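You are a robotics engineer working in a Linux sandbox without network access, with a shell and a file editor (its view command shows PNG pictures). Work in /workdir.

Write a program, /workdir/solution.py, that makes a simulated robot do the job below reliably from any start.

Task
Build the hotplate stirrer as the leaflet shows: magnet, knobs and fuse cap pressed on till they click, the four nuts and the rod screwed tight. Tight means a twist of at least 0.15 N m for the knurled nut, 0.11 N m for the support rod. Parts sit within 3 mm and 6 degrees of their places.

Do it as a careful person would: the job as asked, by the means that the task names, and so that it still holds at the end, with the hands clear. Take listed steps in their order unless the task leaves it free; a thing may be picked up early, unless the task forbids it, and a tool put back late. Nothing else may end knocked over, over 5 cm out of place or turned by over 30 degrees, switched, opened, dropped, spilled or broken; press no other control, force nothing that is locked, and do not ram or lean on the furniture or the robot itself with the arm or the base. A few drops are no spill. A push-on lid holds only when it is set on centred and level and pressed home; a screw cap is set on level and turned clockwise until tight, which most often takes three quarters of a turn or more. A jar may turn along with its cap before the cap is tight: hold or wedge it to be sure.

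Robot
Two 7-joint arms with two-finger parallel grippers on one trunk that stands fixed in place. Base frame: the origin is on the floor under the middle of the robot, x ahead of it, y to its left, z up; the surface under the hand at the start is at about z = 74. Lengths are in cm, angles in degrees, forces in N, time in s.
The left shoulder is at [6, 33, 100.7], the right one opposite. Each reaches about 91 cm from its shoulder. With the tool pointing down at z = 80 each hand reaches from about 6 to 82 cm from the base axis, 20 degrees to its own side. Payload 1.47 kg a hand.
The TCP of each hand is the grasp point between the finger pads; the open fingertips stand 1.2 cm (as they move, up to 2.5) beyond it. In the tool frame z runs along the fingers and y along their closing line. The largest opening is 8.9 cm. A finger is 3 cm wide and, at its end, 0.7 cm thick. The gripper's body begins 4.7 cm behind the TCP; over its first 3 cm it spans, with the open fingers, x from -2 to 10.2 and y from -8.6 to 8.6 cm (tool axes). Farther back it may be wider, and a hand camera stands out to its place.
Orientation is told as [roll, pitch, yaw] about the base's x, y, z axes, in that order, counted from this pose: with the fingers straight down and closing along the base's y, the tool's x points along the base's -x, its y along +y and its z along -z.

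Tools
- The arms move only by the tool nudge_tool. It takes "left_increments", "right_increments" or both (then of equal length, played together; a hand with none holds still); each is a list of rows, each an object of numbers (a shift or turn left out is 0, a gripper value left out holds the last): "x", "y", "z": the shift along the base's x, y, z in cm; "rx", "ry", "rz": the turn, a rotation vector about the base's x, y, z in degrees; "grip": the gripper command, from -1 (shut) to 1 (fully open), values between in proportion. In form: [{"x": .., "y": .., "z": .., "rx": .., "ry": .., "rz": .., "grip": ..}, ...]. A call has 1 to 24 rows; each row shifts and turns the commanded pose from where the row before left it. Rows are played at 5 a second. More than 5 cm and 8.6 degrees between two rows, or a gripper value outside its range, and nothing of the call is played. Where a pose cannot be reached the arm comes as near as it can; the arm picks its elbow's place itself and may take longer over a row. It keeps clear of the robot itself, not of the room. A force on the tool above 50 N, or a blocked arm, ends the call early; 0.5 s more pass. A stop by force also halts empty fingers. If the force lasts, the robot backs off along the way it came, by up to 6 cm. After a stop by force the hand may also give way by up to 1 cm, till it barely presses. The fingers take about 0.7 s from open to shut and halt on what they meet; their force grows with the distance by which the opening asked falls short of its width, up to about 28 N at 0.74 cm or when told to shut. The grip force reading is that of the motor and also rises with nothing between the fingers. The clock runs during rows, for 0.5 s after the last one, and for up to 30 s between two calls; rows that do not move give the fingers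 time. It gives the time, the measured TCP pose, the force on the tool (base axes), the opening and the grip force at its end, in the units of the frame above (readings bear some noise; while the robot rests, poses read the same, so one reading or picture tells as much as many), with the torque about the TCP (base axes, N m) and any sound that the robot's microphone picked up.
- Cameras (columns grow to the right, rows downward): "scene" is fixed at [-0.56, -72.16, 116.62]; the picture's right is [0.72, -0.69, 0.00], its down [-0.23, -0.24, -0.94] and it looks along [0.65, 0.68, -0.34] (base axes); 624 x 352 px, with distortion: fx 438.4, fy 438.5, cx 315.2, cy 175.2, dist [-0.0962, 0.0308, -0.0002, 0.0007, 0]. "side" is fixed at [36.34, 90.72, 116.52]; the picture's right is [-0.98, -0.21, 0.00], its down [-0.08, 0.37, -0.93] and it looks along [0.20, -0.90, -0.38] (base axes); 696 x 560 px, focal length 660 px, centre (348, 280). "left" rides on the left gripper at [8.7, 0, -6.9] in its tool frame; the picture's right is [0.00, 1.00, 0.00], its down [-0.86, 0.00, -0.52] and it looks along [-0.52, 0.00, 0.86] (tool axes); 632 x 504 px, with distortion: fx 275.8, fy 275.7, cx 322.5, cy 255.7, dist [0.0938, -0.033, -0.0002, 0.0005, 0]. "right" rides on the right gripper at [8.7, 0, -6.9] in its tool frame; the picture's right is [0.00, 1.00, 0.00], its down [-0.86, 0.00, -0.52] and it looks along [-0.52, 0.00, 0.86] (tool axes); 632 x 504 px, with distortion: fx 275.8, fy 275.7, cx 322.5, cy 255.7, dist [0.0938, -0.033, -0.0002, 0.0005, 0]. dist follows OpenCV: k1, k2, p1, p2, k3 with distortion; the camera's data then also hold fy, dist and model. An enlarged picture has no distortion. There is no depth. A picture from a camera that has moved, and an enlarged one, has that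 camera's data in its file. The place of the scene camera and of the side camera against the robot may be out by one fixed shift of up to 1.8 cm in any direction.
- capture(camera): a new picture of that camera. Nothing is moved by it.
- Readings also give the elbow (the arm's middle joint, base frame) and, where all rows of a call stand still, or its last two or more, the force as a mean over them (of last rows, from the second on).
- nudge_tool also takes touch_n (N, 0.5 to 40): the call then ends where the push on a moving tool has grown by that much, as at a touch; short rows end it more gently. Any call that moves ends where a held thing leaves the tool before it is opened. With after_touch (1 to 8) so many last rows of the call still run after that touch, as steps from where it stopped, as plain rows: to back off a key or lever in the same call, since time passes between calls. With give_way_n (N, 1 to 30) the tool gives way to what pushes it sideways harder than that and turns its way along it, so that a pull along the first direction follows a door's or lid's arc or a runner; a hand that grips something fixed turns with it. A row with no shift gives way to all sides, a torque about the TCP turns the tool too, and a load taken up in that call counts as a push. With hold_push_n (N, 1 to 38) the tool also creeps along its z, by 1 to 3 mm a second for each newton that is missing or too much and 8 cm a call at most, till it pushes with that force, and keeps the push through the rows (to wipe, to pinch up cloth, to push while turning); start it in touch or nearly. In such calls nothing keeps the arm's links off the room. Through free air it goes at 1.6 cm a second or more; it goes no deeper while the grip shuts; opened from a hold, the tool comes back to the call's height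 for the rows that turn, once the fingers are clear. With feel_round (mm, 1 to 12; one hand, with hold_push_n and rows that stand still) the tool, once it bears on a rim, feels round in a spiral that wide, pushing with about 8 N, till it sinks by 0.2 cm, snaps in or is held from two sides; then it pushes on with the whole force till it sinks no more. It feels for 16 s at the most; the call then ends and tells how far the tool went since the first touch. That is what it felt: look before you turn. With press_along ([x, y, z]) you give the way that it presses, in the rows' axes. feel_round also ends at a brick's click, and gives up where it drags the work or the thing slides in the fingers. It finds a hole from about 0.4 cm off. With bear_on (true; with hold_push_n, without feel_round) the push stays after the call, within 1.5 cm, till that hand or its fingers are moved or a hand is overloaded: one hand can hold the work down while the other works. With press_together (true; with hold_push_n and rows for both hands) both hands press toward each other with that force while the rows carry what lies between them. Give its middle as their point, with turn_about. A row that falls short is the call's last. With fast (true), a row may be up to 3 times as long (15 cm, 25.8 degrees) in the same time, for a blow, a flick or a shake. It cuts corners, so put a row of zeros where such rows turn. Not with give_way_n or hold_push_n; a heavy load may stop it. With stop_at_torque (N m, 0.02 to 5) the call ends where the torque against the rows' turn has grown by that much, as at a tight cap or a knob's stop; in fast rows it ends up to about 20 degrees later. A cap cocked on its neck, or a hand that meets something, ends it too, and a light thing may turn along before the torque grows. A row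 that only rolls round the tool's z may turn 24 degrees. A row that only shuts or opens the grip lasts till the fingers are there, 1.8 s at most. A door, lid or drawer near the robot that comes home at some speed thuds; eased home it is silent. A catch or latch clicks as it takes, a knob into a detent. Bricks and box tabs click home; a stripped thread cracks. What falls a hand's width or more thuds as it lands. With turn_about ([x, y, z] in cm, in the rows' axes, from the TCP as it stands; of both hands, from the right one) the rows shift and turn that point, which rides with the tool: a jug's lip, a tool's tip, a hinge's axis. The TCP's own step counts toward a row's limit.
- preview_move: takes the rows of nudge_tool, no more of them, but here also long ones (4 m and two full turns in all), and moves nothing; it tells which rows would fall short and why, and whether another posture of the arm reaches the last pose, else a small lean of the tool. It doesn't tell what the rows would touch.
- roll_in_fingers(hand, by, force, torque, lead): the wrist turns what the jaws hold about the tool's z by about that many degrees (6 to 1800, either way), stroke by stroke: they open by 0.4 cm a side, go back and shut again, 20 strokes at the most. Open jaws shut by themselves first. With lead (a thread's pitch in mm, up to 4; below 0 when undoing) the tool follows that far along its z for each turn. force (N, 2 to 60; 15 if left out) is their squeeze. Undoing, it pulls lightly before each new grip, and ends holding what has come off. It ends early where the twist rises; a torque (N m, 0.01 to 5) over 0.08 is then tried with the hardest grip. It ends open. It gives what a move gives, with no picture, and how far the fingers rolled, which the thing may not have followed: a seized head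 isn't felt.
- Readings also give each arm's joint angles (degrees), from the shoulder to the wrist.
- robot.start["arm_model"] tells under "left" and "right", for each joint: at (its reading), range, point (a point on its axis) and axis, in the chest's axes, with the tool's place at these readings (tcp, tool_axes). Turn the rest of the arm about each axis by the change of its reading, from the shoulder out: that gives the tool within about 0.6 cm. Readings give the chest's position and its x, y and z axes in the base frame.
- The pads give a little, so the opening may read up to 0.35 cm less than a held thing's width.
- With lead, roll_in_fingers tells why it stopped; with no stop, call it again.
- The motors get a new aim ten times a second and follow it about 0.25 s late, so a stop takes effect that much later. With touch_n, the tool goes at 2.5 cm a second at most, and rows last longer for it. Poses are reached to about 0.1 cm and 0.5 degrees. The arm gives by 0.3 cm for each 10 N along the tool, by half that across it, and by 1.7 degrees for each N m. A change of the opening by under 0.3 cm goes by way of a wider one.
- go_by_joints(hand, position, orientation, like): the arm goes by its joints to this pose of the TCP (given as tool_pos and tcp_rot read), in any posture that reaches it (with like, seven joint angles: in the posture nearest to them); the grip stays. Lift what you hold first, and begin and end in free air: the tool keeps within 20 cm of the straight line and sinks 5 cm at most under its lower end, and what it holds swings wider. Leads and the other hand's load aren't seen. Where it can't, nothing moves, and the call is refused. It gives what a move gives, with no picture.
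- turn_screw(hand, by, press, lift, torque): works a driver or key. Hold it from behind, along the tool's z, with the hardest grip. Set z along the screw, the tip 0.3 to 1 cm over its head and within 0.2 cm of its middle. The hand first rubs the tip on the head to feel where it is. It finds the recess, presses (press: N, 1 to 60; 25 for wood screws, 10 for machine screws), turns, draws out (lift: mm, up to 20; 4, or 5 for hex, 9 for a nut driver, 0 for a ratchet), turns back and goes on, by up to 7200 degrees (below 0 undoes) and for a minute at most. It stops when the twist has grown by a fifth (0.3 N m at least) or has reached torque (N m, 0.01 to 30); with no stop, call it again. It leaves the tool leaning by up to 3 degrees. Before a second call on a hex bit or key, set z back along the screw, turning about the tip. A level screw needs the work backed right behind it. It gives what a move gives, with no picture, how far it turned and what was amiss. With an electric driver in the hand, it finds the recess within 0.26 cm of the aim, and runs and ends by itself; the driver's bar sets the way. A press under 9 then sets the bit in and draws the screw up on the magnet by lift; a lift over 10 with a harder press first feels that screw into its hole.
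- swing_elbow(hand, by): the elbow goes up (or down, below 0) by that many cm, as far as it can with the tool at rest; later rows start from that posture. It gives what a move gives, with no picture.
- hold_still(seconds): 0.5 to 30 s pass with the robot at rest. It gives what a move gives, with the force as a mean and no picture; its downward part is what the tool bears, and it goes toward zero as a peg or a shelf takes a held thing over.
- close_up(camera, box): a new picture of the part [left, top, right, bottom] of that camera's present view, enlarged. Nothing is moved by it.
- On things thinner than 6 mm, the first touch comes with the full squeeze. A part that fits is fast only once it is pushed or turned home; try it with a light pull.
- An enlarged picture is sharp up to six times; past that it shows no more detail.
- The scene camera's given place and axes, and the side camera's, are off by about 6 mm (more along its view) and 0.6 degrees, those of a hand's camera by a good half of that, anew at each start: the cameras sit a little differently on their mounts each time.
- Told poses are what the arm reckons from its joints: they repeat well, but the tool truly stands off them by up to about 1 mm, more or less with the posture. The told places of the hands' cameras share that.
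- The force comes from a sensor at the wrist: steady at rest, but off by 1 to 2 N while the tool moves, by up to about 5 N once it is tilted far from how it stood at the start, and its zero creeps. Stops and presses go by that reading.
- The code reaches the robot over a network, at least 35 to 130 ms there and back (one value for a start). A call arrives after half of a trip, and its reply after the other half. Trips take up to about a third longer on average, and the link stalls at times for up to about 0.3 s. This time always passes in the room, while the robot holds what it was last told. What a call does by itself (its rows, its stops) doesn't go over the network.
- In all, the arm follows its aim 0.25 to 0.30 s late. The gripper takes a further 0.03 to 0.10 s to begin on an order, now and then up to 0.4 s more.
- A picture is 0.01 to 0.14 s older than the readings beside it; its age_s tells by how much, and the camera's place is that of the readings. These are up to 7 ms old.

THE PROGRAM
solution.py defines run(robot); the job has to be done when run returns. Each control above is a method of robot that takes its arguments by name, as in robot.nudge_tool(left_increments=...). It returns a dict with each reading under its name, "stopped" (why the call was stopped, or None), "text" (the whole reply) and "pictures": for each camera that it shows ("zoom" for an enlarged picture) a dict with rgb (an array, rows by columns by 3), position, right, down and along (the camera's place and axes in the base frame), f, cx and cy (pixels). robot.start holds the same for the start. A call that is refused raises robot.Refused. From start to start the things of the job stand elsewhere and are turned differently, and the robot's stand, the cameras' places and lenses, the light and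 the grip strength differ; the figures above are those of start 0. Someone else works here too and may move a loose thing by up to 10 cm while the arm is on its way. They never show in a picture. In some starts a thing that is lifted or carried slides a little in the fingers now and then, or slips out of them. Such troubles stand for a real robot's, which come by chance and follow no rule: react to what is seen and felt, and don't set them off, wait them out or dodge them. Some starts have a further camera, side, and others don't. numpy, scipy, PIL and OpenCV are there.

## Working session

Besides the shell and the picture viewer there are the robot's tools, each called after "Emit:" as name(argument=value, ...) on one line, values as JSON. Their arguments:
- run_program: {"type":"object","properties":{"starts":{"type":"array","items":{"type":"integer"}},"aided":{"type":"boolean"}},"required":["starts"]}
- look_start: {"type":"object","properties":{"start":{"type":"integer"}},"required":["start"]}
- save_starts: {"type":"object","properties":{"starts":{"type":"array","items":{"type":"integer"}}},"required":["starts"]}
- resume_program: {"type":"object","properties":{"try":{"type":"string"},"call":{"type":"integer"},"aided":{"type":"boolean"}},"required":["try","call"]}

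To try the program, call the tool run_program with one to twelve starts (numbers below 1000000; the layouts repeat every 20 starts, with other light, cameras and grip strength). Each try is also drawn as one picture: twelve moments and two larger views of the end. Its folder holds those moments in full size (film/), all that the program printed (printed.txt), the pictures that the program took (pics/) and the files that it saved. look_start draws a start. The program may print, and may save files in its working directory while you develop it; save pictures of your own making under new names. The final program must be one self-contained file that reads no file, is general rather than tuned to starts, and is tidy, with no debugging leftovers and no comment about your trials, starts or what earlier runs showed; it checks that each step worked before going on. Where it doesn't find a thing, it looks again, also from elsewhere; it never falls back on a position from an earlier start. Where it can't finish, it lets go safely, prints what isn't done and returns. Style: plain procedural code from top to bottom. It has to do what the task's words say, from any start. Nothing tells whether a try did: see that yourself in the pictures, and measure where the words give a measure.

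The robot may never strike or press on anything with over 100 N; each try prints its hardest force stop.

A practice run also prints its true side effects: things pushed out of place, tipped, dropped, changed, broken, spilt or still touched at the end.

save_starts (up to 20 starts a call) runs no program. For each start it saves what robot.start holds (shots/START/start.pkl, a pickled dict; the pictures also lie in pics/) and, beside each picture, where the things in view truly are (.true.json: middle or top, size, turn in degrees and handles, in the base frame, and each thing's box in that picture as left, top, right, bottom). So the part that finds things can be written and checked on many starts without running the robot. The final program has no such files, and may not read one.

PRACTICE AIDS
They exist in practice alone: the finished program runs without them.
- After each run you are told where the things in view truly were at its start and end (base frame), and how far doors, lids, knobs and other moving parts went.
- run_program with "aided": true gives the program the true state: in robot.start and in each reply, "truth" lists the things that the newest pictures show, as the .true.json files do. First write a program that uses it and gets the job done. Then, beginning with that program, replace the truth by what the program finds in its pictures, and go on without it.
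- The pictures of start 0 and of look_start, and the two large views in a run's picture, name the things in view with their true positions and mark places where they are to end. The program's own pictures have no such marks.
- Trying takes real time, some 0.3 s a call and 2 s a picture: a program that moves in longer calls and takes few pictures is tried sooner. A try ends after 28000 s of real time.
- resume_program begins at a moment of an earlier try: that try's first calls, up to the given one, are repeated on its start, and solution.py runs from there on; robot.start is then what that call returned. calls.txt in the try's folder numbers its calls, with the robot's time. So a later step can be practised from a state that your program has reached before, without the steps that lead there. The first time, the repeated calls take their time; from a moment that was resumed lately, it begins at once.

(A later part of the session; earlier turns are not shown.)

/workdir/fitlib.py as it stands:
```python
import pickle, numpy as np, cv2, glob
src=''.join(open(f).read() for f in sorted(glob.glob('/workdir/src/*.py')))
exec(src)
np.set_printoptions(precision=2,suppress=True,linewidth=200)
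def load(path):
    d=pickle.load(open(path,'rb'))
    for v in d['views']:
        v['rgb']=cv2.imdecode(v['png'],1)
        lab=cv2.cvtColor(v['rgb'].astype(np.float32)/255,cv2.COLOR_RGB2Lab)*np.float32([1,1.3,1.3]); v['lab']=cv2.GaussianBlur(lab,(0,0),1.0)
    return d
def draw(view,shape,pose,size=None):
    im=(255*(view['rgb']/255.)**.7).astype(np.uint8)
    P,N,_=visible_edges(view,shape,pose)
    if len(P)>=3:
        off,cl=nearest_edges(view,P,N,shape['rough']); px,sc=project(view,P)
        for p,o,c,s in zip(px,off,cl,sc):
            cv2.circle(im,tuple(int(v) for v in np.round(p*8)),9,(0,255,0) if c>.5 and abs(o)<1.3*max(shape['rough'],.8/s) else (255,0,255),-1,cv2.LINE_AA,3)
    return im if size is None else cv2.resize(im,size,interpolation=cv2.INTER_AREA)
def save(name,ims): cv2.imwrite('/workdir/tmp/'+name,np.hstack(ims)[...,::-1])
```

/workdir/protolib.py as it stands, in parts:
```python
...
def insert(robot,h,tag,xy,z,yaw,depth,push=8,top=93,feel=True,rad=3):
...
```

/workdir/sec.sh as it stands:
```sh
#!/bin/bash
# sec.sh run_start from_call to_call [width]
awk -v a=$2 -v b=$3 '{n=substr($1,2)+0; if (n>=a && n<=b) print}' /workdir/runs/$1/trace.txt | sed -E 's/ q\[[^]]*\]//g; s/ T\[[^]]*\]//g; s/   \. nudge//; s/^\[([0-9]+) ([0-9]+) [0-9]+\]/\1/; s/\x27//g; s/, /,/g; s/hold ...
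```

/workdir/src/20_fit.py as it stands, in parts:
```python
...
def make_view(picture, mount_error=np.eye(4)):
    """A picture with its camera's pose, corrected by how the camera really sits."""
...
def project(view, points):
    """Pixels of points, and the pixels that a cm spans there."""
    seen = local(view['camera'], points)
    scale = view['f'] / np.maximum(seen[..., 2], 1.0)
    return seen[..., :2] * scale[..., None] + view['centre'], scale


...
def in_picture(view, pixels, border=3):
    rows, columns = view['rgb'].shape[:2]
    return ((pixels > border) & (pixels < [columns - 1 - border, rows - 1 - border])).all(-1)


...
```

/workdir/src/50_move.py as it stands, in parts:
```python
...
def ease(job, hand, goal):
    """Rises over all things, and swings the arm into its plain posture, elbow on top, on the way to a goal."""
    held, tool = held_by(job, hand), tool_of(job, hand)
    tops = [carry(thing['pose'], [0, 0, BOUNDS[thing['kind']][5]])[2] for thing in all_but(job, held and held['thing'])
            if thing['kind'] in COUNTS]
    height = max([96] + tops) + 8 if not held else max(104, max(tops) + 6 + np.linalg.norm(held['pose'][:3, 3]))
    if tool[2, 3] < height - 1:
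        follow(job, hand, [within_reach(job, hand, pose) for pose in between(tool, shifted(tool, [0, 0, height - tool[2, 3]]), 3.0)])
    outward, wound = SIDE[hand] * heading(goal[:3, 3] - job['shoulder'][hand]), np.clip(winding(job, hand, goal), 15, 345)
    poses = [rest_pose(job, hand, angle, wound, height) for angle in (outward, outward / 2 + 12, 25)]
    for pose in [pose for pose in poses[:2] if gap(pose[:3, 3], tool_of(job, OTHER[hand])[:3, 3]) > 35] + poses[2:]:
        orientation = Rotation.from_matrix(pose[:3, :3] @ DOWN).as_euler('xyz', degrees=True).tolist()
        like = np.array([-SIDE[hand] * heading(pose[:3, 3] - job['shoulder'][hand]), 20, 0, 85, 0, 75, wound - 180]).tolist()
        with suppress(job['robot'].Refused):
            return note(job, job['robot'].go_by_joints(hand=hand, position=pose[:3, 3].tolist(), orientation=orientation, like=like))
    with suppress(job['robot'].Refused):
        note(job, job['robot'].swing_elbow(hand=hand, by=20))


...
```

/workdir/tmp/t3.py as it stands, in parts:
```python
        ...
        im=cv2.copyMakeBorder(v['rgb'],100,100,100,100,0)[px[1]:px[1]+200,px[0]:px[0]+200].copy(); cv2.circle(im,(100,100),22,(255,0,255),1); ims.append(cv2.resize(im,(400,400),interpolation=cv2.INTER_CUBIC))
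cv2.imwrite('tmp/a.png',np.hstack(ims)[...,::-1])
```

```bash
cd /workdir; cat > tmp/t_surv.py <<'E'
import sys,json; sys.path.insert(0,'/workdir')
from fitlib import *
from PIL import Image
run=sys.argv[1]; P=np.array(eval(sys.argv[2])); 
ims=[];vs=[]
for f in sorted(glob.glob('runs/%s/pics/*_zoom.json'%run)):
    j=json.load(open(f))
    if j['f']>300 or j['position'][2]<104: continue
    j['rgb']=np.array(Image.open(f[:-4]+'png').convert('RGB'))
    v=make_view(j); px,s=project(v,P)
    if in_picture(v,px,10) and int(f.split('/')[-1][:3])>=int(sys.argv[3]):
        x,y=px.astype(int); c=cv2.copyMakeBorder(v['rgb'],40,40,40,40,0)[y:y+80,x:x+80]
        c=cv2.resize(c,(240,240),interpolation=cv2.INTER_CUBIC); cv2.putText(c,f.split('/')[-1][:3],(3,20),0,.7,(255,0,0),2); ims.append(c)
while len(ims)%6: ims.append(ims[0]*0)
cv2.imwrite('tmp/a.png',np.vstack([np.hstack(ims[i:i+6]) for i in range(0,min(24,len(ims)),6)])[...,::-1])
E
python3 tmp/t_surv.py 026_start179 "[41.9,11.2,75.5]" 430
```

```text
(no output)
```

View /workdir/tmp/a.png

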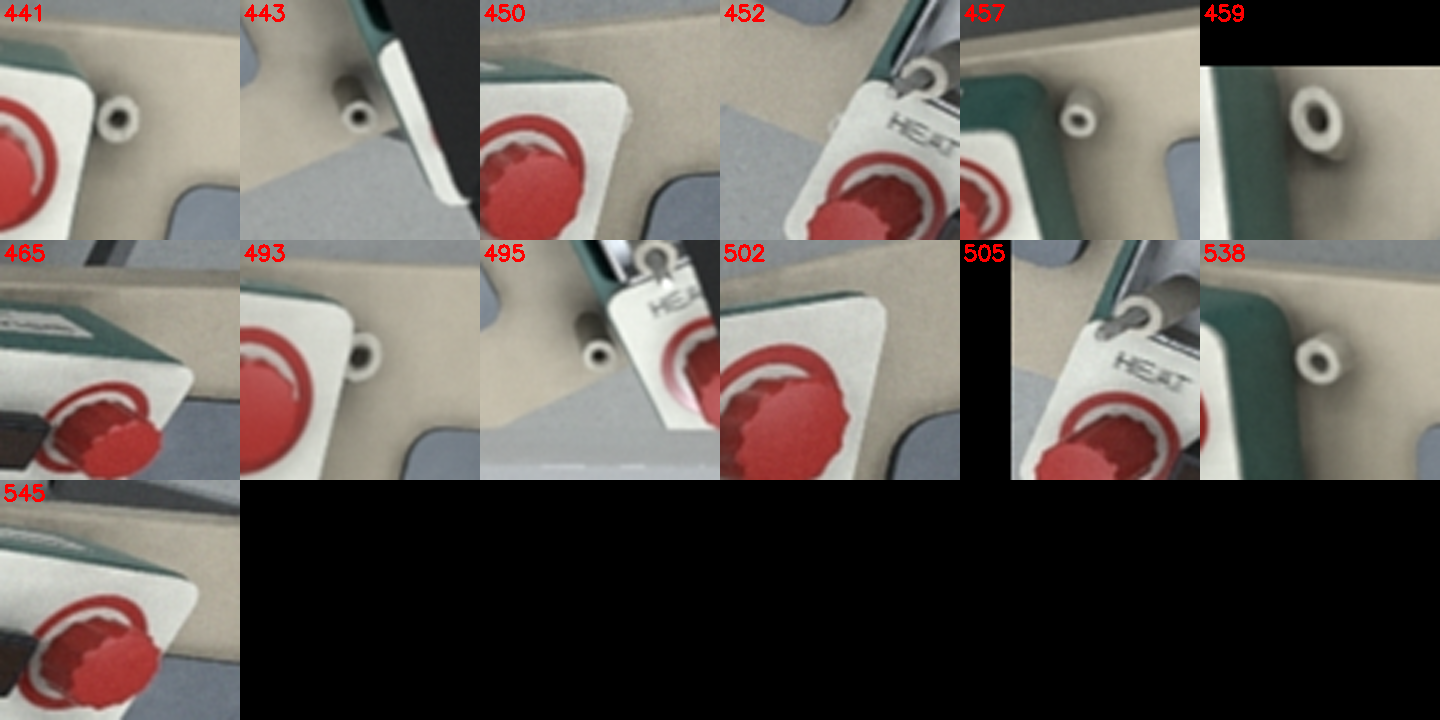

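```bash
cd /workdir; ./sec.sh 026_start166 186 240 200 | grep -v "^[0-9]*  1  " | head -50
```

```text
186  10  r [73.16,-28.1,90.82] [23.5,8.1,-104.1] F[0.3,0.0,0.4] w5.12/0  
187 inspect #22 panel [ 80.89 -27.4   75.03] yaw -150.7 tilt 3.4 support 0.95 moved [0.36 0.11 0.1 ] TRUE [80.9,-27.6,75.1] -151 T3
187 plan right cost 4.3 lean 15 drop 0.00 take [ 80.93 -27.47  77.57] w152 put [42.33  6.9  82.96] w47 cpu 0.2
187 pick panel
188  8  r [80.35,-27.86,80.98] [-1.8,12.1,-151.4] F[0.0,-0.3,0.0] w5.40/0  
192  11 {touch_n: 4} r [80.87,-27.51,77.4] [-1.7,11.7,-151.3] F[0.3,-0.4,0.3] w5.40/0  
195 lift
196  5 {touch_n: 9} r [80.93,-27.47,79.58] [-1.7,12.2,-151.4] F[0.0,-0.5,-0.3] w4.20/26  
196 put_in (panel,-8.9,0,5.8,7.4,5)
197  24  r [46.05,3.64,90.77] [-2.4,12.3,-16.7] F[-0.1,-0.4,-0.4] w4.20/26  
198  2  r [42.29,6.99,90.73] [-0.1,14.7,-2.1] F[0.0,-0.3,-0.4] w4.20/26  
199  3  r [42.36,6.83,85.73] [0.0,15.3,-2.1] F[0.2,-0.3,-0.4] w4.20/25  
200 check_hold #23 panel [42.28  6.89 83.14] yaw -2.0 tilt 0.3 support 0.95 moved [ 0.06  0.06 -0.05] TRUE [42.3,6.8,83.2] -2 T0
201 track_housing #24 housing [51.58  6.59 78.65] yaw -1.6 tilt 0.0 support 0.88 moved [0.49 0.01 0.  ] TRUE [51.0,6.6,78.7] -2 T0
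205  2 {touch_n: 4} r [42.77,6.72,85.09] [-0.4,15.0,-1.7] F[-0.1,-0.1,-0.5] w4.20/26  
207  20 {touch_n: 2.5} r [42.86,6.83,84.59] [-0.2,15.8,-1.7] F[-0.1,0.0,0.6] w4.20/26 STOP 8 (right hand): the force on the tool changed by as much as was asked; the  
208  5 {HP: 5,feel_round: 3} r [42.31,6.83,83.03] [-0.2,15.3,-1.7] F[-0.08,0.07,3.4] w4.20/26 STOP 5 (right hand): it sank and bears again,or is held from two sides; the com [the right tool went since
208 let_go
210  5  r [43.36,6.83,86.85] [-0.2,15.2,-1.7] F[-0.1,-0.1,0.1] w4.93/0  
211 seen_home #25 panel [42.67  6.86 80.44] yaw -1.8 tilt 0.2 support 0.31 moved [-0.01  0.02  0.02] TRUE [42.2,6.8,80.5] -2 T0
212  5  r [42.69,6.86,97.99] [0.1,0.2,-2.5] F[0.4,0.0,0.6] w4.93/0  
214  10  r [42.73,6.83,97.89] [0.0,0.0,-62.9] F[0.0,0.1,0.1] w4.93/0  
215 inspect #26 panel [42.17  6.92 80.41] yaw -1.7 tilt 0.0 support 0.94 moved [-0.51  0.08 -0.01] TRUE [42.2,6.8,80.5] -2 T0
215 TROUBLE in build_in RuntimeError(the panel is not in its seat)
215 recover
215 let_go
217  4  r [42.65,6.74,101.88] [0.0,0.0,-62.8] F[0.1,0.0,0.3] w5.60/0  
217 build_in (panel,-8.9,0,5.8,7.4,5)
218  3  r [42.18,7.01,97.92] [-0.2,0.0,-72.1] F[0.2,-0.1,0.2] w5.63/0  
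220  9  r [42.2,6.96,97.91] [-0.1,-0.1,-12.2] F[0.0,-0.2,0.1] w5.60/0  
221 inspect #27 panel [42.18  6.9  80.43] yaw -1.7 tilt 0.0 support 0.96 moved [ 0.01 -0.02  0.02] TRUE [42.2,6.8,80.5] -2 T0
221 plan left cost 0.6 lean 0 drop 0.00 take [42.08  6.9  82.82] w124 put [42.58  6.84 82.81] w124 cpu 0.1
221 pick panel
222  23  r [56.69,-56.65,104.05] [0.2,0.3,-85.0] F[0.0,0.0,0.4] w5.60/0  
223  20  l [42.14,6.92,86.28] [-0.1,0.0,88.4] F[-0.3,0.2,-0.2] w3.84/0  
227  10 {touch_n: 4} l [42.08,6.85,82.84] [0.0,0.0,88.4] F[-0.2,-0.3,-0.3] w3.84/0  
228 lift
229  5 {touch_n: 9} l [42.08,6.81,84.9] [-0.1,0.1,88.5] F[-0.3,0.1,-1.3] w2.41/26  
229 put_in (panel,-8.9,0,5.8,7.4,5)
230  2  l [42.58,6.91,85.57] [0.0,0.0,88.5] F[-0.4,-0.1,-1.1] w2.41/26  
231 check_hold #28 panel [42.57  6.82 83.18] yaw -2.0 tilt 0.6 support 0.97 moved [-0.11 -0.09 -0.  ] TRUE [42.6,6.8,83.2] -2 T0
232 track_housing #29 housing [51.08  6.55 78.65] yaw -1.8 tilt 0.0 support 0.83 moved [-0.5  -0.05  0.  ] TRUE [51.0,6.6,78.7] -2 T0
236  2 {touch_n: 4} l [42.17,6.93,84.87] [0.5,0.2,89.1] F[-0.5,0.3,-1.3] w2.41/26  
240  20 {touch_n: 2.5} l [42.22,6.93,83.15] [0.7,-0.1,88.5] F[-0.9,0.3,-0.5] w2.41/26 STOP 17 (left hand): the force on the tool changed by as much as was asked; the  
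```

```bash
cd /workdir; ./sec.sh 026_start174 742 800 300 | sed -E 's/ w0.00\/[0-9]+//g' | head -64
```

```text
742  1  l [63.54,25.14,83.02] [0.1,0.1,180.0] F[-0.3,0.3,-0.1]  
743  22  r [63.09,7.33,103.89] [-16.1,-0.3,179.9] F[0.1,-0.4,-0.2]  
744  10  r [63.58,7.49,82.8] [-15.7,0.2,179.9] F[-0.5,0.1,0.9]  
745  1  r [63.47,7.52,82.83] [-16.2,-0.3,180.0] F[-0.5,-0.5,0.8]  
746  1  r [63.57,7.38,82.74] [-16.2,0.2,179.9] F[-0.3,-0.2,0.5]  
747  1  r [63.54,7.44,82.83] [-15.7,-0.2,179.9] F[-0.2,-0.2,0.8]  
748  10 {touch_n: 4} l [63.59,25.17,80.05] [-0.3,0.0,179.9] F[-0.2,0.3,0.2] r [63.48,7.42,79.79] [-15.7,-0.3,180.0] F[-0.4,-0.2,0.9]  
749  5  l [63.57,24.6,80.09] [-0.6,0.0,-179.9] F[-0.7,5.0,0.4] r [63.61,8.07,79.82] [-15.5,-0.2,179.8] F[-0.8,-5.3,2.2]  
750  4 {HP: 16,PT,ta: [-0.1,8.5,-2.2]} l [63.6,24.65,80.12] [-1.2,0.0,-179.4] F[-0.76,12.1,0.43] r [64.0,8.19,79.81] [-14.9,-0.2,179.5] F[-1.61,-12.63,3.21]  
751  14 {HP: 16,PT,ta: [-0.5,8.4,-2.2]} l [63.65,18.74,88.59] [-1.3,-0.2,-179.4] F[-0.1,14.1,-1.3] r [63.98,2.28,88.23] [-14.8,-0.3,179.3] F[-0.5,-14.2,-0.8]  
752  14 {HP: 16,PT,ta: [-0.4,8.4,-2.2]} l [59.32,2.35,88.66] [-1.1,0.0,-178.9] F[-0.4,15.7,-1.7] r [59.38,-14.11,88.67] [-14.9,0.1,179.7] F[-0.3,-15.9,-0.2]  
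753  7 {HP: 16,PT,ta: [-0.3,8.4,-2.4]} l [51.46,4.37,88.24] [-2.3,-0.3,-177.7] F[-0.7,16.3,-1.3] r [51.94,-12.09,87.94] [-16.2,-0.3,-179.2] F[0.0,-16.7,-0.4]  
755 lower_plate #85 top [51.6  -3.66 85.47] yaw 1.7 tilt 1.0 support 0.83 moved [ 0.18 -0.04 -0.06] TRUE [51.7,-3.7,85.5] 2 T1
756  6 {HP: 16,PT,ta: [-0.3,8.4,-2.3]} l [51.58,4.49,86.77] [-2.2,0.5,-179.1] F[-0.4,16.3,-1.4] r [51.54,-11.97,86.37] [-16.0,0.7,179.5] F[-0.4,-16.3,-0.5]  
757  14 {HP: 16,PT,ta: [-0.0,8.4,-2.2]} l [51.74,4.28,85.78] [-1.9,0.6,-179.0] F[-2.1,14.6,-1.9] r [51.81,-12.19,85.5] [-15.7,0.3,-179.9] F[-4.8,-17.4,-0.7]  
758  14 {HP: 16,PT,ta: [-0.1,8.4,-2.3]} l [51.84,0.26,86.25] [0.4,0.5,-178.7] F[-7.6,13.1,11.5] r [52.15,-8.42,86.32] [-17.3,1.0,-179.7] F[-6.6,-18.2,15.0]  
759  3  l [51.84,0.26,86.26] [0.5,0.9,-178.9] F[-3.0,2.9,8.7] r [52.16,-8.41,86.32] [-17.4,1.3,-179.4] F[-3.9,-8.0,13.4]  
760  3  l [51.83,0.45,86.28] [0.1,1.4,-179.5] F[0.1,-3.9,6.7] r [52.15,-8.37,86.33] [-16.7,1.5,-179.1] F[0.0,3.2,10.9]  
761  3  l [51.79,1.03,86.27] [0.1,1.4,-179.5] F[-0.2,-3.9,6.9] r [52.11,-8.76,86.33] [-16.7,1.5,-178.9] F[0.0,5.6,10.1]  
762  3  l [51.72,1.65,86.26] [0.1,1.4,-179.5] F[0.1,-3.6,6.0] r [52.18,-9.39,86.32] [-16.7,1.5,-179.0] F[-0.3,5.7,10.2]  
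763  3  l [51.67,2.23,86.29] [0.1,1.4,-179.5] F[-0.2,-4.4,7.6] r [52.2,-9.98,86.32] [-16.7,1.5,-179.0] F[-0.6,5.4,10.2]  
764  4  l [51.75,2.75,91.89] [-0.4,1.4,-179.3] F[-0.6,0.0,-0.1] r [52.17,-10.54,91.68] [-16.2,1.3,-179.2] F[-0.4,-0.4,1.0]  
765  17  r [56.77,-56.65,104.02] [-0.1,0.1,133.9] F[-0.5,0.0,0.6]  
765 TROUBLE in build_in RuntimeError(the top plate has left the hands)
765 recover
765 let_go
766  1  l [51.76,2.75,91.87] [-0.4,1.4,-179.3] F[-0.14,0.07,0.03] w0.79/0  
767  4  l [51.74,2.75,95.9] [-0.3,1.4,-179.3] F[-0.4,-0.1,-0.2] w0.79/0  
767 build_in (top,2.11,0,7.45,9.33,4)
768  4  l [51.9,-4.01,101.7] [-0.2,0.0,171.1] F[-0.2,0.0,-0.1] w0.79/0  
770  9  l [52.0,-3.82,101.69] [-0.3,-0.1,111.2] F[0.0,0.1,0.0] w0.79/0  
771 inspect #86 top [51.73 -3.39 82.63] yaw 90.2 tilt 0.0 support 0.99 moved [-0.22  0.53 -1.04] TRUE [51.7,-3.5,82.6] 0 T0
771 carry_top top
771 plate_way left [0.   7.5  3.82] z[ 0.  0. -1.] x[ 1. -0.  0.] right [-0.   -7.84  3.7 ] z[ 0.    0.14 -0.99] x[ 1. -0. -0.] cpu 0.7
772  11  l [51.72,5.06,88.3] [0.0,0.2,-179.8] F[-0.2,-0.3,-0.1]  
773  17  r [51.85,-12.14,88.2] [-7.8,-0.3,179.7] F[-0.2,-0.5,0.9]  
774  1  r [51.85,-12.28,88.22] [-8.4,0.2,-179.5] F[0.3,-0.1,1.1]  
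775  1  r [51.68,-12.17,88.16] [-7.8,0.2,-179.6] F[-0.1,0.0,0.5]  
776  1  r [51.75,-12.29,88.13] [-7.8,-0.3,179.9] F[-0.3,-0.2,0.9]  
777  10 {touch_n: 4} l [51.67,5.0,85.21] [0.0,0.2,-179.9] F[-0.3,0.1,-0.1] r [51.73,-12.26,85.16] [-7.8,-0.3,179.9] F[0.1,-0.1,1.0]  
778  5  l [51.72,4.62,85.26] [-0.1,0.1,-179.5] F[-1.6,7.8,2.2] r [51.79,-11.84,85.15] [-7.5,-0.4,179.7] F[-2.3,-8.9,3.2]  
779  4 {HP: 16,PT,ta: [-0.1,8.5,-2.3]} l [51.75,4.61,85.27] [-0.5,-0.2,-179.3] F[-3.96,13.76,4.74] r [51.79,-11.83,85.16] [-7.2,-0.5,179.5] F[-3.72,-14.95,4.34]  
780  11 {HP: 16,PT,ta: [-0.1,8.4,-2.3]} l [51.75,4.34,87.87] [-0.9,-0.3,-179.4] F[-0.6,16.0,-1.6] r [51.73,-12.07,87.89] [-7.0,-0.6,179.2] F[-0.1,-16.5,-0.5]  
782 lower_plate #87 top [51.59 -3.7  85.06] yaw -0.0 tilt 2.9 support 0.75 moved [-0.1  -0.06 -0.24] TRUE [51.7,-3.8,85.3] 0 T1
783  5 {HP: 16,PT,ta: [-0.1,8.4,-2.6]} l [51.4,4.41,86.7] [-1.4,2.4,-179.2] F[-0.6,16.0,-1.6] r [51.51,-11.98,86.66] [-7.9,2.2,179.2] F[0.1,-16.2,-0.5]  
784  14 {HP: 16,PT,ta: [-0.1,8.4,-2.6]} l [51.68,4.13,86.08] [-2.1,2.3,-179.8] F[-3.6,15.9,-0.6] r [51.67,-12.25,85.8] [-8.1,2.1,179.1] F[-2.6,-16.5,-0.6]  
785  14 {HP: 16,PT,ta: [-0.0,8.4,-2.5]} l [51.79,4.28,85.57] [-1.6,2.5,-179.8] F[-4.7,16.7,-1.7] r [51.79,-12.16,85.49] [-7.8,2.4,179.0] F[-3.4,-17.2,-0.4]  
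786  14 {HP: 16,PT,ta: [-0.0,8.4,-2.6]} l [51.82,4.26,85.46] [-1.9,2.4,-179.8] F[-6.4,17.9,0.6] r [51.82,-12.15,85.38] [-8.1,2.4,179.0] F[-6.3,-18.2,3.0]  
787  14 {HP: 16,PT,ta: [-0.0,8.4,-2.6]} l [51.77,4.24,85.43] [-2.3,2.6,180.0] F[-4.7,16.7,1.2] r [51.77,-12.19,85.19] [-8.4,2.5,178.9] F[-2.0,-16.9,1.3]  
788  14 {HP: 16,PT,ta: [0.0,8.4,-2.5]} l [51.74,4.39,85.39] [-1.9,3.0,-179.8] F[-0.9,16.0,0.5] r [51.59,-12.02,85.18] [-8.3,2.6,178.6] F[-0.3,-15.6,1.0]  
789  3  l [51.57,4.32,85.41] [-1.5,2.9,179.8] F[-0.4,7.5,-1.5] r [51.47,-12.08,85.18] [-8.5,2.5,179.1] F[0.0,-7.9,-0.6]  
790  3  l [51.54,4.33,85.66] [-0.8,3.2,179.6] F[-0.2,-0.2,0.1] r [51.46,-12.14,85.29] [-8.9,2.7,179.3] F[-0.1,-0.6,1.1]  
791  3  l [51.54,4.93,85.65] [-0.8,3.2,179.6] F[0.1,-0.1,0.1] r [51.41,-12.76,85.31] [-8.9,2.6,179.3] F[-0.3,-0.3,0.9]  
792  4  l [51.49,4.91,91.69] [-0.8,3.2,179.6] F[-0.3,0.1,-0.3] r [51.42,-12.76,91.4] [-8.9,2.7,179.3] F[-0.3,-0.2,0.8]  
793  17  r [56.68,-56.68,104.0] [0.1,0.0,132.2] F[-0.4,-0.2,0.8]  
794  7  l [51.55,-3.55,100.62] [-0.1,-0.1,141.2] F[-0.1,0.0,-0.3]  
796  5  l [45.5,1.11,98.86] [0.3,24.9,141.3] F[-0.2,-0.2,-0.4]  
797 inspect #88 top [51.45 -3.55 82.58] yaw 0.0 tilt 0.0 support 0.94 moved [-0.05  0.11 -0.02] TRUE [51.5,-3.7,82.6] 0 T0
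797 DONE top
797 build_in (rod,11.31,5,5.8,7.1,4)
798  6  l [48.92,12.43,103.0] [0.0,0.3,154.3] F[-0.3,0.2,-0.2]  
800  9  l [48.92,12.47,102.99] [-0.3,0.0,94.6] F[-0.4,0.3,0.1]  
```

```bash
cd /workdir; for s in 161 164 165 166 171 172 174 175 176 178; do echo "== $s"; grep -E "track_housing|inspect.* heater|inspect.* top" runs/026_start$s/trace.txt | tail -5 | sed -E 's/support.*TRUE/TRUE/; s/^\[([0-9]+) [0-9 ]*\]/\1/' | cut -c1-130; done; cat tmp/t_meas.py | head -40
```

```text
== 161
680 track_housing #83 housing [50.96  6.81 78.65] yaw -2.6 tilt 0.0 TRUE [50.9, 6.9, 78.7] -3 T0
737 inspect #85 top [68.85 27.32 77.3 ] yaw 0.8 tilt 0.0 TRUE [68.9, 27.2, 77.4] 1 T0
741 inspect #86 heater [52.96  6.83 82.61] yaw 86.6 tilt 0.0 TRUE [53.0, 6.7, 82.7] -3 T0
770 inspect #88 top [52.75  6.87 82.5 ] yaw 86.4 tilt 0.0 TRUE [52.8, 6.8, 82.6] -4 T0
786 track_housing #91 housing [50.88  6.99 78.65] yaw -3.1 tilt 0.0 TRUE [50.9, 6.9, 78.7] -3 T0
== 164
680 track_housing #80 housing [42.8  -3.56 78.65] yaw -0.2 tilt 0.0 TRUE [42.8, -3.6, 78.7] 0 T0
737 inspect #82 top [55.01 16.56 77.35] yaw 0.8 tilt 0.0 TRUE [55.0, 16.5, 77.4] 1 T0
741 inspect #83 heater [45.08 -3.68 82.64] yaw 0.1 tilt 0.0 TRUE [45.0, -3.7, 82.7] 0 T0
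770 inspect #85 top [45.24 -3.85 82.6 ] yaw 0.1 tilt 0.0 TRUE [45.2, -3.9, 82.6] 0 T0
794 track_housing #89 housing [42.61 -3.59 78.65] yaw -0.0 tilt 0.0 TRUE [42.8, -3.6, 78.7] 0 T0
== 165
728 track_housing #85 housing [49.65  2.66 78.65] yaw 5.2 tilt 0.0 TRUE [49.7, 2.5, 78.7] 5 T0
782 inspect #87 top [65.11 22.71 77.34] yaw 1.2 tilt 0.0 TRUE [65.2, 22.7, 77.4] 1 T0
786 inspect #88 heater [51.73  2.54 82.67] yaw 4.9 tilt 0.0 TRUE [51.8, 2.6, 82.7] 5 T0
816 inspect #90 top [51.91  2.4  82.57] yaw 4.9 tilt 0.0 TRUE [52.0, 2.4, 82.6] 5 T0
836 track_housing #93 housing [49.58  2.46 78.65] yaw 5.0 tilt 0.0 TRUE [49.7, 2.5, 78.7] 5 T0
== 166
671 track_housing #84 housing [51.05  6.72 78.65] yaw -1.9 tilt 0.0 TRUE [51.0, 6.6, 78.7] -2 T0
727 inspect #86 top [70.28 28.28 77.39] yaw 1.6 tilt 0.0 TRUE [70.3, 28.3, 77.4] 2 T0
731 inspect #87 heater [53.21  6.46 82.68] yaw 88.2 tilt 0.0 TRUE [53.2, 6.5, 82.7] -2 T0
764 inspect #89 top [53.01  6.57 82.6 ] yaw 88.2 tilt 0.0 TRUE [53.1, 6.6, 82.6] -2 T0
779 track_housing #92 housing [51.    6.59 78.65] yaw -2.0 tilt 0.0 TRUE [51.0, 6.6, 78.7] -2 T0
== 171
632 track_housing #77 housing [44.02  6.51 78.65] yaw 4.3 tilt 0.0 TRUE [44.1, 6.6, 78.7] 4 T0
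690 inspect #79 top [58.55 26.63 77.39] yaw 0.1 tilt 0.0 TRUE [58.5, 26.5, 77.4] 0 T0
694 inspect #80 heater [46.18  6.83 82.71] yaw 4.4 tilt 0.0 TRUE [46.1, 6.7, 82.7] -86 T0
724 inspect #82 top [46.33  7.01 82.61] yaw 4.4 tilt 0.0 TRUE [46.3, 6.9, 82.6] 4 T0
744 track_housing #85 housing [44.1   6.76 78.65] yaw 4.3 tilt 0.0 TRUE [44.1, 6.6, 78.7] 4 T0
== 172
842 inspect #87 heater [43.38 -3.61 82.69] yaw 1.1 tilt 0.0 TRUE [43.4, -3.7, 82.7] -89 T0
871 inspect #89 top [43.32 -3.44 82.56] yaw 1.7 tilt 0.0 TRUE [43.3, -3.6, 82.6] 2 T0
885 track_housing #92 housing [41.2  -3.58 78.65] yaw 0.9 tilt 0.0 TRUE [41.3, -3.7, 78.7] 1 T0
893 track_housing #94 housing [41.23 -3.49 78.65] yaw 0.5 tilt 0.0 TRUE [41.4, -3.6, 78.7] 1 T0
901 track_housing #96 housing [41.27 -3.36 78.65] yaw 1.0 tilt 0.0 TRUE [41.4, -3.5, 78.7] 1 T0
== 174
733 inspect #83 top [63.53 16.62 77.4 ] yaw -0.1 tilt 0.0 TRUE [63.5, 16.5, 77.4] 0 T0
737 inspect #84 heater [51.55 -3.6  82.72] yaw 0.2 tilt 0.0 TRUE [51.5, -3.7, 82.7] 0 T0
771 inspect #86 top [51.73 -3.39 82.63] yaw 90.2 tilt 0.0 TRUE [51.7, -3.5, 82.6] 0 T0
797 inspect #88 top [51.45 -3.55 82.58] yaw 0.0 tilt 0.0 TRUE [51.5, -3.7, 82.6] 0 T0
817 track_housing #91 housing [49.21 -3.56 78.65] yaw 0.7 tilt 0.0 TRUE [49.3, -3.6, 78.7] 0 T0
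== 175
838 track_housing #85 housing [51.06  2.37 78.65] yaw -1.2 tilt 0.0 TRUE [51.0, 2.4, 78.7] -1 T0
958 inspect #88 top [68.34 21.9  77.29] yaw 0.9 tilt 1.7 TRUE [68.3, 21.9, 77.4] 1 T0
962 inspect #89 heater [53.    2.26 82.59] yaw 88.8 tilt 0.0 TRUE [53.0, 2.3, 82.7] -1 T0
990 inspect #91 top [52.86  2.29 82.54] yaw -1.2 tilt 0.0 TRUE [52.9, 2.3, 82.6] -1 T0
1004 track_housing #94 housing [50.93  2.41 78.65] yaw -1.3 tilt 0.0 TRUE [51.0, 2.3, 78.7] -1 T0
== 176
705 track_housing #79 housing [51.54  0.92 78.65] yaw 2.5 tilt 0.0 TRUE [51.4, 1.0, 78.7] 3 T0
759 inspect #81 top [68.5  21.4  77.41] yaw -0.1 tilt 0.0 TRUE [68.5, 21.5, 77.4] 0 T0
763 inspect #82 heater [53.62  0.9  82.75] yaw 2.5 tilt 0.0 TRUE [53.6, 1.1, 82.7] 2 T0
794 inspect #84 top [53.52  0.73 82.67] yaw 2.4 tilt 0.0 TRUE [53.6, 0.9, 82.6] 2 T0
814 track_housing #87 housing [51.43  0.93 78.65] yaw 2.4 tilt 0.0 TRUE [51.4, 1.0, 78.7] 3 T0
== 178
635 track_housing #78 housing [51.02  0.68 78.65] yaw 4.5 tilt 0.0 TRUE [51.0, 0.8, 78.7] 4 T0
688 inspect #80 top [66.47 20.91 77.34] yaw -0.9 tilt 0.0 TRUE [66.5, 20.9, 77.4] -1 T0
692 inspect #81 heater [53.08  0.95 82.65] yaw 4.4 tilt 0.0 TRUE [53.1, 0.9, 82.7] 4 T0
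719 inspect #83 top [53.19  1.09 82.57] yaw 4.2 tilt 0.0 TRUE [53.3, 1.0, 82.6] 4 T0
733 track_housing #86 housing [50.94  0.92 78.65] yaw 4.6 tilt 0.0 TRUE [51.0, 0.8, 78.7] 4 T0
import sys,glob,time; sys.path.insert(0,'/workdir')
from fitlib import *
from multiprocessing import Pool
def one(f):
    d=pickle.load(open(f,'rb'))
    if d['tag']=='inspect' and BOUNDS[d['kind']][1]>2 and d['support']<0.85:
        d=load(f); t=time.process_time()
        pose,s=measure(d['views'],d['kind'],d['guess'],2.0)
        e=lambda p: (middle_of(d['kind'],p)-d['truth']['centre']) if d['truth'] else ''
        if abs(s-d['support'])>0.04 or np.linalg.norm(pose[:3,3]-d['pose'][:3,3])>0.12: return '%s %s old %.2f %s T%.1f new %.2f %s T%.1f cpu %.1f'%(f[5:],d['kind'],d['support'],e(d['pose']),tilt_of(d['pose']),s,e(pose),tilt_of(pose),time.process_time()-t)
        return ''
    if d['tag']=='track_housing':
        d=load(f); t=time.process_time(); view=d['views'][0]; g=d['extra'][0]
        turned = [g @ flat_pose(0, 0, 0, yaw) for yaw in np.arange(-4, 4.1, 0.5)]
        guesses = [g] + best_of(scan(view, SHAPES['housing'], turned, 1.2, 0.12), 3)
        pose, s = best_fit([view], SHAPES['housing'], guesses, [0.3, 0.3, 0.001, 0.001, 0.001, 1.5], 0.25)
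        e=lambda p: (middle_of(d['kind'],p)-d['truth']['centre'])[:2] if d['truth'] else ''
        if s<0.55 or abs(s-d['support'])>0.06 or np.linalg.norm(pose[:3,3]-d['pose'][:3,3])>0.08: return '%s TRACK old %.2f %s new %.2f %s dyaw %.1f cpu %.1f'%(f[5:],d['support'],e(d['pose']),s,e(pose),heading(pose[:3,0])-heading(d['pose'][:3,0]),time.process_time()-t)
        return ''
fs=sorted(sum([glob.glob('runs/%s_start*/fits/*.pkl'%r) for r in sys.argv[1:]],[]))
with Pool(2) as p: r=p.map(one,fs)
print('\n'.join(x for x in r if x)); print(sum(x=='' for x in r),'unchanged')
```

```bash
cd /workdir && wc -l src/*.py && cat src/00_head.py src/90_job.py
```

```text
   12 src/00_head.py
   95 src/10_shapes.py
  294 src/20_fit.py
  265 src/30_find.py
   98 src/40_room.py
  237 src/50_move.py
  171 src/60_plan.py
  232 src/70_handle.py
  134 src/80_top.py
  139 src/85_screw.py
  192 src/90_job.py
 1869 total
"""Builds the hotplate stirrer from its leaflet, guided by the two hand cameras and the wrist force.

Lengths are in cm and angles in degrees. A pose is a 4 x 4 matrix in the base frame.
"""
import re
from contextlib import suppress
from itertools import product

import cv2
import numpy as np
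from scipy.spatial.transform import Rotation



# ---------------------------------------------------------------- the job

# The steps in the leaflet's order. Each has a kind, the x, y and z of its foot in the housing once it is home,
# the z at which it first meets its seat, and the force with which it is pushed there.
STEPS = [('fuse', 11.31, -5, 5.8, 8.0, 4), ('board', -9.0, 0, 3.6, 4.5, 6), ('motor', 2.11, 0, 1.4, 2.3, 8),
         ('cap', 11.31, -5, 7.5, 9.0, 16), ('panel', -8.9, 0, 5.8, 7.4, 5), ('magnet', 2.11, 0, 4.6, 5.55, 12),
         ('red knob', -9.6, 4.62, 6.2, 7.4, 16), ('blue knob', -9.6, -4.62, 6.2, 7.4, 16),
         ('shield', 2.11, 0, 5.8, 9.33, 4), *[('spacer', x, y, 5.95, 9.33, 4) for x, y in STUDS],
         ('heater', 2.11, 0, 7.95, 9.33, 6), *[('nut', x, y, 8.3, 9.33, 4) for x, y in STUDS],
         ('top', 2.11, 0, 7.45, 9.33, 4), ('rod', 11.31, 5, 5.8, 7.1, 4)]
CLICKING = ('cap', 'magnet', 'red knob', 'blue knob')


def new_job(robot):
    start = robot.start
    job = dict(robot=robot, read={}, things=[], hand='left', held=None, trying=None, clicked=False, housing_astray=True,
               setbacks=0, surveys=0, drags=0, failed=[], mistaken=[], tint={})
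    note(job, start)
    job['shoulder'] = {hand: np.array(start['chest position']) + [6, 33 * side, 0] for hand, side in SIDE.items()}
    job['lens'] = {hand: start['pictures'][hand] for hand in SIDE}
    job['camera'] = {hand: np.linalg.inv(tool_of(job, hand)) @ make_view(job['lens'][hand])['camera'] for hand in SIDE}
    job['camera_error'] = {hand: np.eye(4) for hand in SIDE}
    job['certainty'] = {hand: np.diag(1 / np.r_[0.07, 0.07, 0.05, np.radians([0.25] * 3)] ** 2) for hand in SIDE}
    job['calibrated'] = {hand: 0.0 for hand in SIDE}
    return job


def seat_of(job, step, z=None):
    return things_of(job, 'housing')[0]['pose'] @ pose_of([step[1], step[2], step[3] if z is None else z])


def squared_up(kind, pose, seat):
    """A seat's pose, turned as nearly like a thing's pose as the thing's symmetry allows."""
    own = heading(pose[:3, 0] + np.cross(pose[:3, 1], [0, 0, 1]))
    return flat_pose(*seat[:3, 3], own + (wrapped(heading(seat[:3, 0]) - own, SYMMETRY[kind]) if kind in SYMMETRY else 0))


def is_at(kind, pose, seat, above=0.25):
    """Whether a thing stands square on a seat, or at most some way above it."""
    turned = np.linalg.norm(turn_vector(squared_up(kind, pose, seat)[:3, :3] @ pose[:3, :3].T))
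    return gap(pose[:3, 3], seat[:3, 3]) < 0.5 and -0.4 < pose[2, 3] - seat[2, 3] < above and turned < 5


def set_housing(job):
    """Drags the housing by its divider to where the arms reach all its seats. Tells whether it stands there."""
    housing = fetch(job, 'housing')
    place = housing_place(job)
    if gap(place[:3, 3], housing['pose'][:3, 3]) < 0.9 + 0.5 * job['drags'] or job['drags'] > 4:
        # The other hand measures it too, which teaches that hand how its camera sits.
        return inspect(job, housing, [OTHER[job['hand']]])
    job['drags'] += 1
    for thing in in_the_way(job, place):
        if inspect(job, thing):
            set_aside(job, thing, ['right'], [dict(housing, pose=place)])
    move = plan(job, housing, grasps_of('housing', 35), [(0, place)])
    if move is None:
        raise RuntimeError('the housing cannot be taken')
    pick(job, housing, move)
    shift = place[:3, 3] - housing['pose'][:3, 3]
    shift_by(job, move['hand'], shift * (1 + 0.6 / np.linalg.norm(shift)), 0.6, touch_n=30)
    let_go(job)
    return False


def put_in(job, step, put):
    """Brings the held thing over its seat, lowers it and pushes it as deep as it goes without turning."""
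    kind, _, _, foot, rim, push = step
    held, hand = job['held'], job['hand']
    foot = THREADS[kind][0] if kind in THREADS else foot
    rise = max(rim, 5.0) + 1.2 - foot
    travel(job, hand, shifted(put, [0, 0, rise]))
    for _ in range(3):
        check_hold(job)
        track_housing(job, hand)
        seat = squared_up(kind, held['thing']['pose'], seat_of(job, step, foot))
        put = seat @ np.linalg.inv(held['pose'])
        settle(job, hand, shifted(put, [0, 0, rise]), held['pose'][:3, 3])
        if not move_to(job, hand, shifted(put, [0, 0, rim - foot + 0.5]), 0.4, touch_n=4):
            settle(job, hand, shifted(put, [0, 0, rim - foot + 0.5]), held['pose'][:3, 3])
            shift_by(job, hand, [0, 0, foot - rim - 0.75], 0.12, touch_n=2.5)
        margin = min(0.6 * (rim - foot), max(0.3, 0.2 * (rim - foot)))
        feel = dict(feel_round=3) if held['thing']['pose'][2, 3] > seat[2, 3] + margin else {}
        play(job, hand, [{}] * 5, hold_push_n=push, press_along=[0, 0, -1], **feel)
        if held['thing']['pose'][2, 3] < seat[2, 3] + margin or (kind in CLICKING and job['clicked']):
            return
        shift_by(job, hand, [0, 0, seat[2, 3] + rise - held['thing']['pose'][2, 3]], 0.5, touch_n=9)
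    raise RuntimeError(f'the {kind} does not go into its seat')


def press_home(job, step):
    """Presses on a thing with shut fingers till it clicks."""
    kind = step[0]
    top = seat_of(job, step, step[3] + BOUNDS[kind][5] + tip_reach(0))
    options = [(0, pose @ pose_of([0, 0, 0], DOWN)) for pose in like_poses('cap', top)]
    for hand in sorted(SIDE, key=lambda hand: hand != job['hand']):
        tool = best_tool(job, hand, options, 100, hand_points(0), [thing for thing in job['things'] if thing['kind'] != kind], 9)[1]
        if tool is not None:
            take_turn(job, hand)
            travel(job, hand, shifted(tool, [0, 0, 2]), 0)
            shift_by(job, hand, [0, 0, -2.3], 0.12, touch_n=3)
            for force in (15, 28):
                if not job['clicked']:
                    play(job, hand, [{}] * 6, hold_push_n=force)
            shift_by(job, hand, [0, 0, 4], 1.0)
            return
    raise RuntimeError(f'no hand reaches the {kind}')


def seen_home(job, thing, step):
    """Whether a thing sits in its seat, as seen from where the hand is or else from two sides."""
    kind = thing['kind']
    seat = squared_up(kind, thing['pose'], seat_of(job, step))
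    thing['pose'] = seat
    if kind == 'top':
        return inspect(job, thing) and is_at(kind, thing['pose'], seat, 0.4) and tilt_of(thing['pose']) < 2
    view = look(job, job['hand'], middle_of(kind, seat), np.linalg.norm(BOUNDS[kind][1::2] * [1, 1, 0.5]) + 1.5, thing)
    pose, support = fit([view], SHAPES[kind], seat, [0.05, 0.05, 0.4, 1, 1, 1], 0.25)
    return (support > 0.5 and is_at(kind, pose, seat)) or (inspect(job, thing) and is_at(kind, thing['pose'], seat))


def build_in(job, step):
    """One go at a step. Tells whether the step is done."""
    kind = step[0]
    thing = fetch(job, kind)
    home, seat = seat_of(job, step), seat_of(job, step, THREADS[kind][0] if kind in THREADS else None)
    started = is_at(kind, thing['pose'], home, seat[2, 3] - home[2, 3] + 0.25)
    job['clicked'] = job['clicked'] and started
    if kind == 'top':
        carry_top(job, thing, seat)
    elif kind in THREADS or not started:
        grasps = grasps_of(kind, 0 if kind in (*CLICKING, *THREADS, 'shield', 'heater') else 35)
        move = plan(job, thing, grasps, [(0, pose) for pose in like_poses(kind, seat) if pose[2, 2] > 0])
        if move is None and kind in ON_MAT:
            raise RuntimeError(f'no hand can bring the {kind} to its seat')
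        if move is None or (move['cost'] > 6 and not thing.get('set_aside') and kind not in ON_MAT):
            set_aside(job, thing, [hand for hand in SIDE if reach_over(job, hand, seat[:3, 3] + [0, 0, 5]) > 1.5] or SIDE)
            return False
        pick(job, thing, move)
        if not started:
            lift(job)
            put_in(job, step, move['put'])
        if kind in THREADS:
            screw_down(job, seat_of(job, step))
            thing['pose'][2, 3] = home[2, 3]
            tighten_nut(job) if kind == 'nut' else tighten_rod(job, thing)
        let_go(job)
    job['trying'] = None
    if not seen_home(job, thing, step):
        raise RuntimeError(f'the {kind} is not in its seat')
    if kind in CLICKING and not job['clicked']:
        press_home(job, step)
    thing['seat'] = np.linalg.inv(things_of(job, 'housing')[0]['pose']) @ squared_up(kind, thing['pose'], seat_of(job, step))
    job['clicked'] = False
    return True


def persevere(job, step):
    """Goes at a step, with the housing in place, till it is done or has failed too often."""
    failures = (RuntimeError, job['robot'].Refused)
    troubled = False
    for _ in range(12):
        try:
            if troubled:
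                recover(job)
            troubled = False
            if job['housing_astray']:
                job['housing_astray'] = not set_housing(job)
            elif build_in(job, step):
                return
        except failures as trouble:
            print('setback:', trouble)
            troubled = True
    raise LookupError(f'the {step[0]} could not be built in')


def run(robot):
    job = new_job(robot)
    for done, step in enumerate(STEPS):
        try:
            persevere(job, step)
        except LookupError as trouble:
            print(f'Stopped: {trouble}. Not done:', ', '.join(step[0] for step in STEPS[done:]))
            break
    for hand in SIDE:
        try:
            if held_by(job, hand):
                recover(job)
            park(job, hand)
        except (RuntimeError, robot.Refused) as trouble:
            print(f'The {hand} hand is not clear:', trouble)
```

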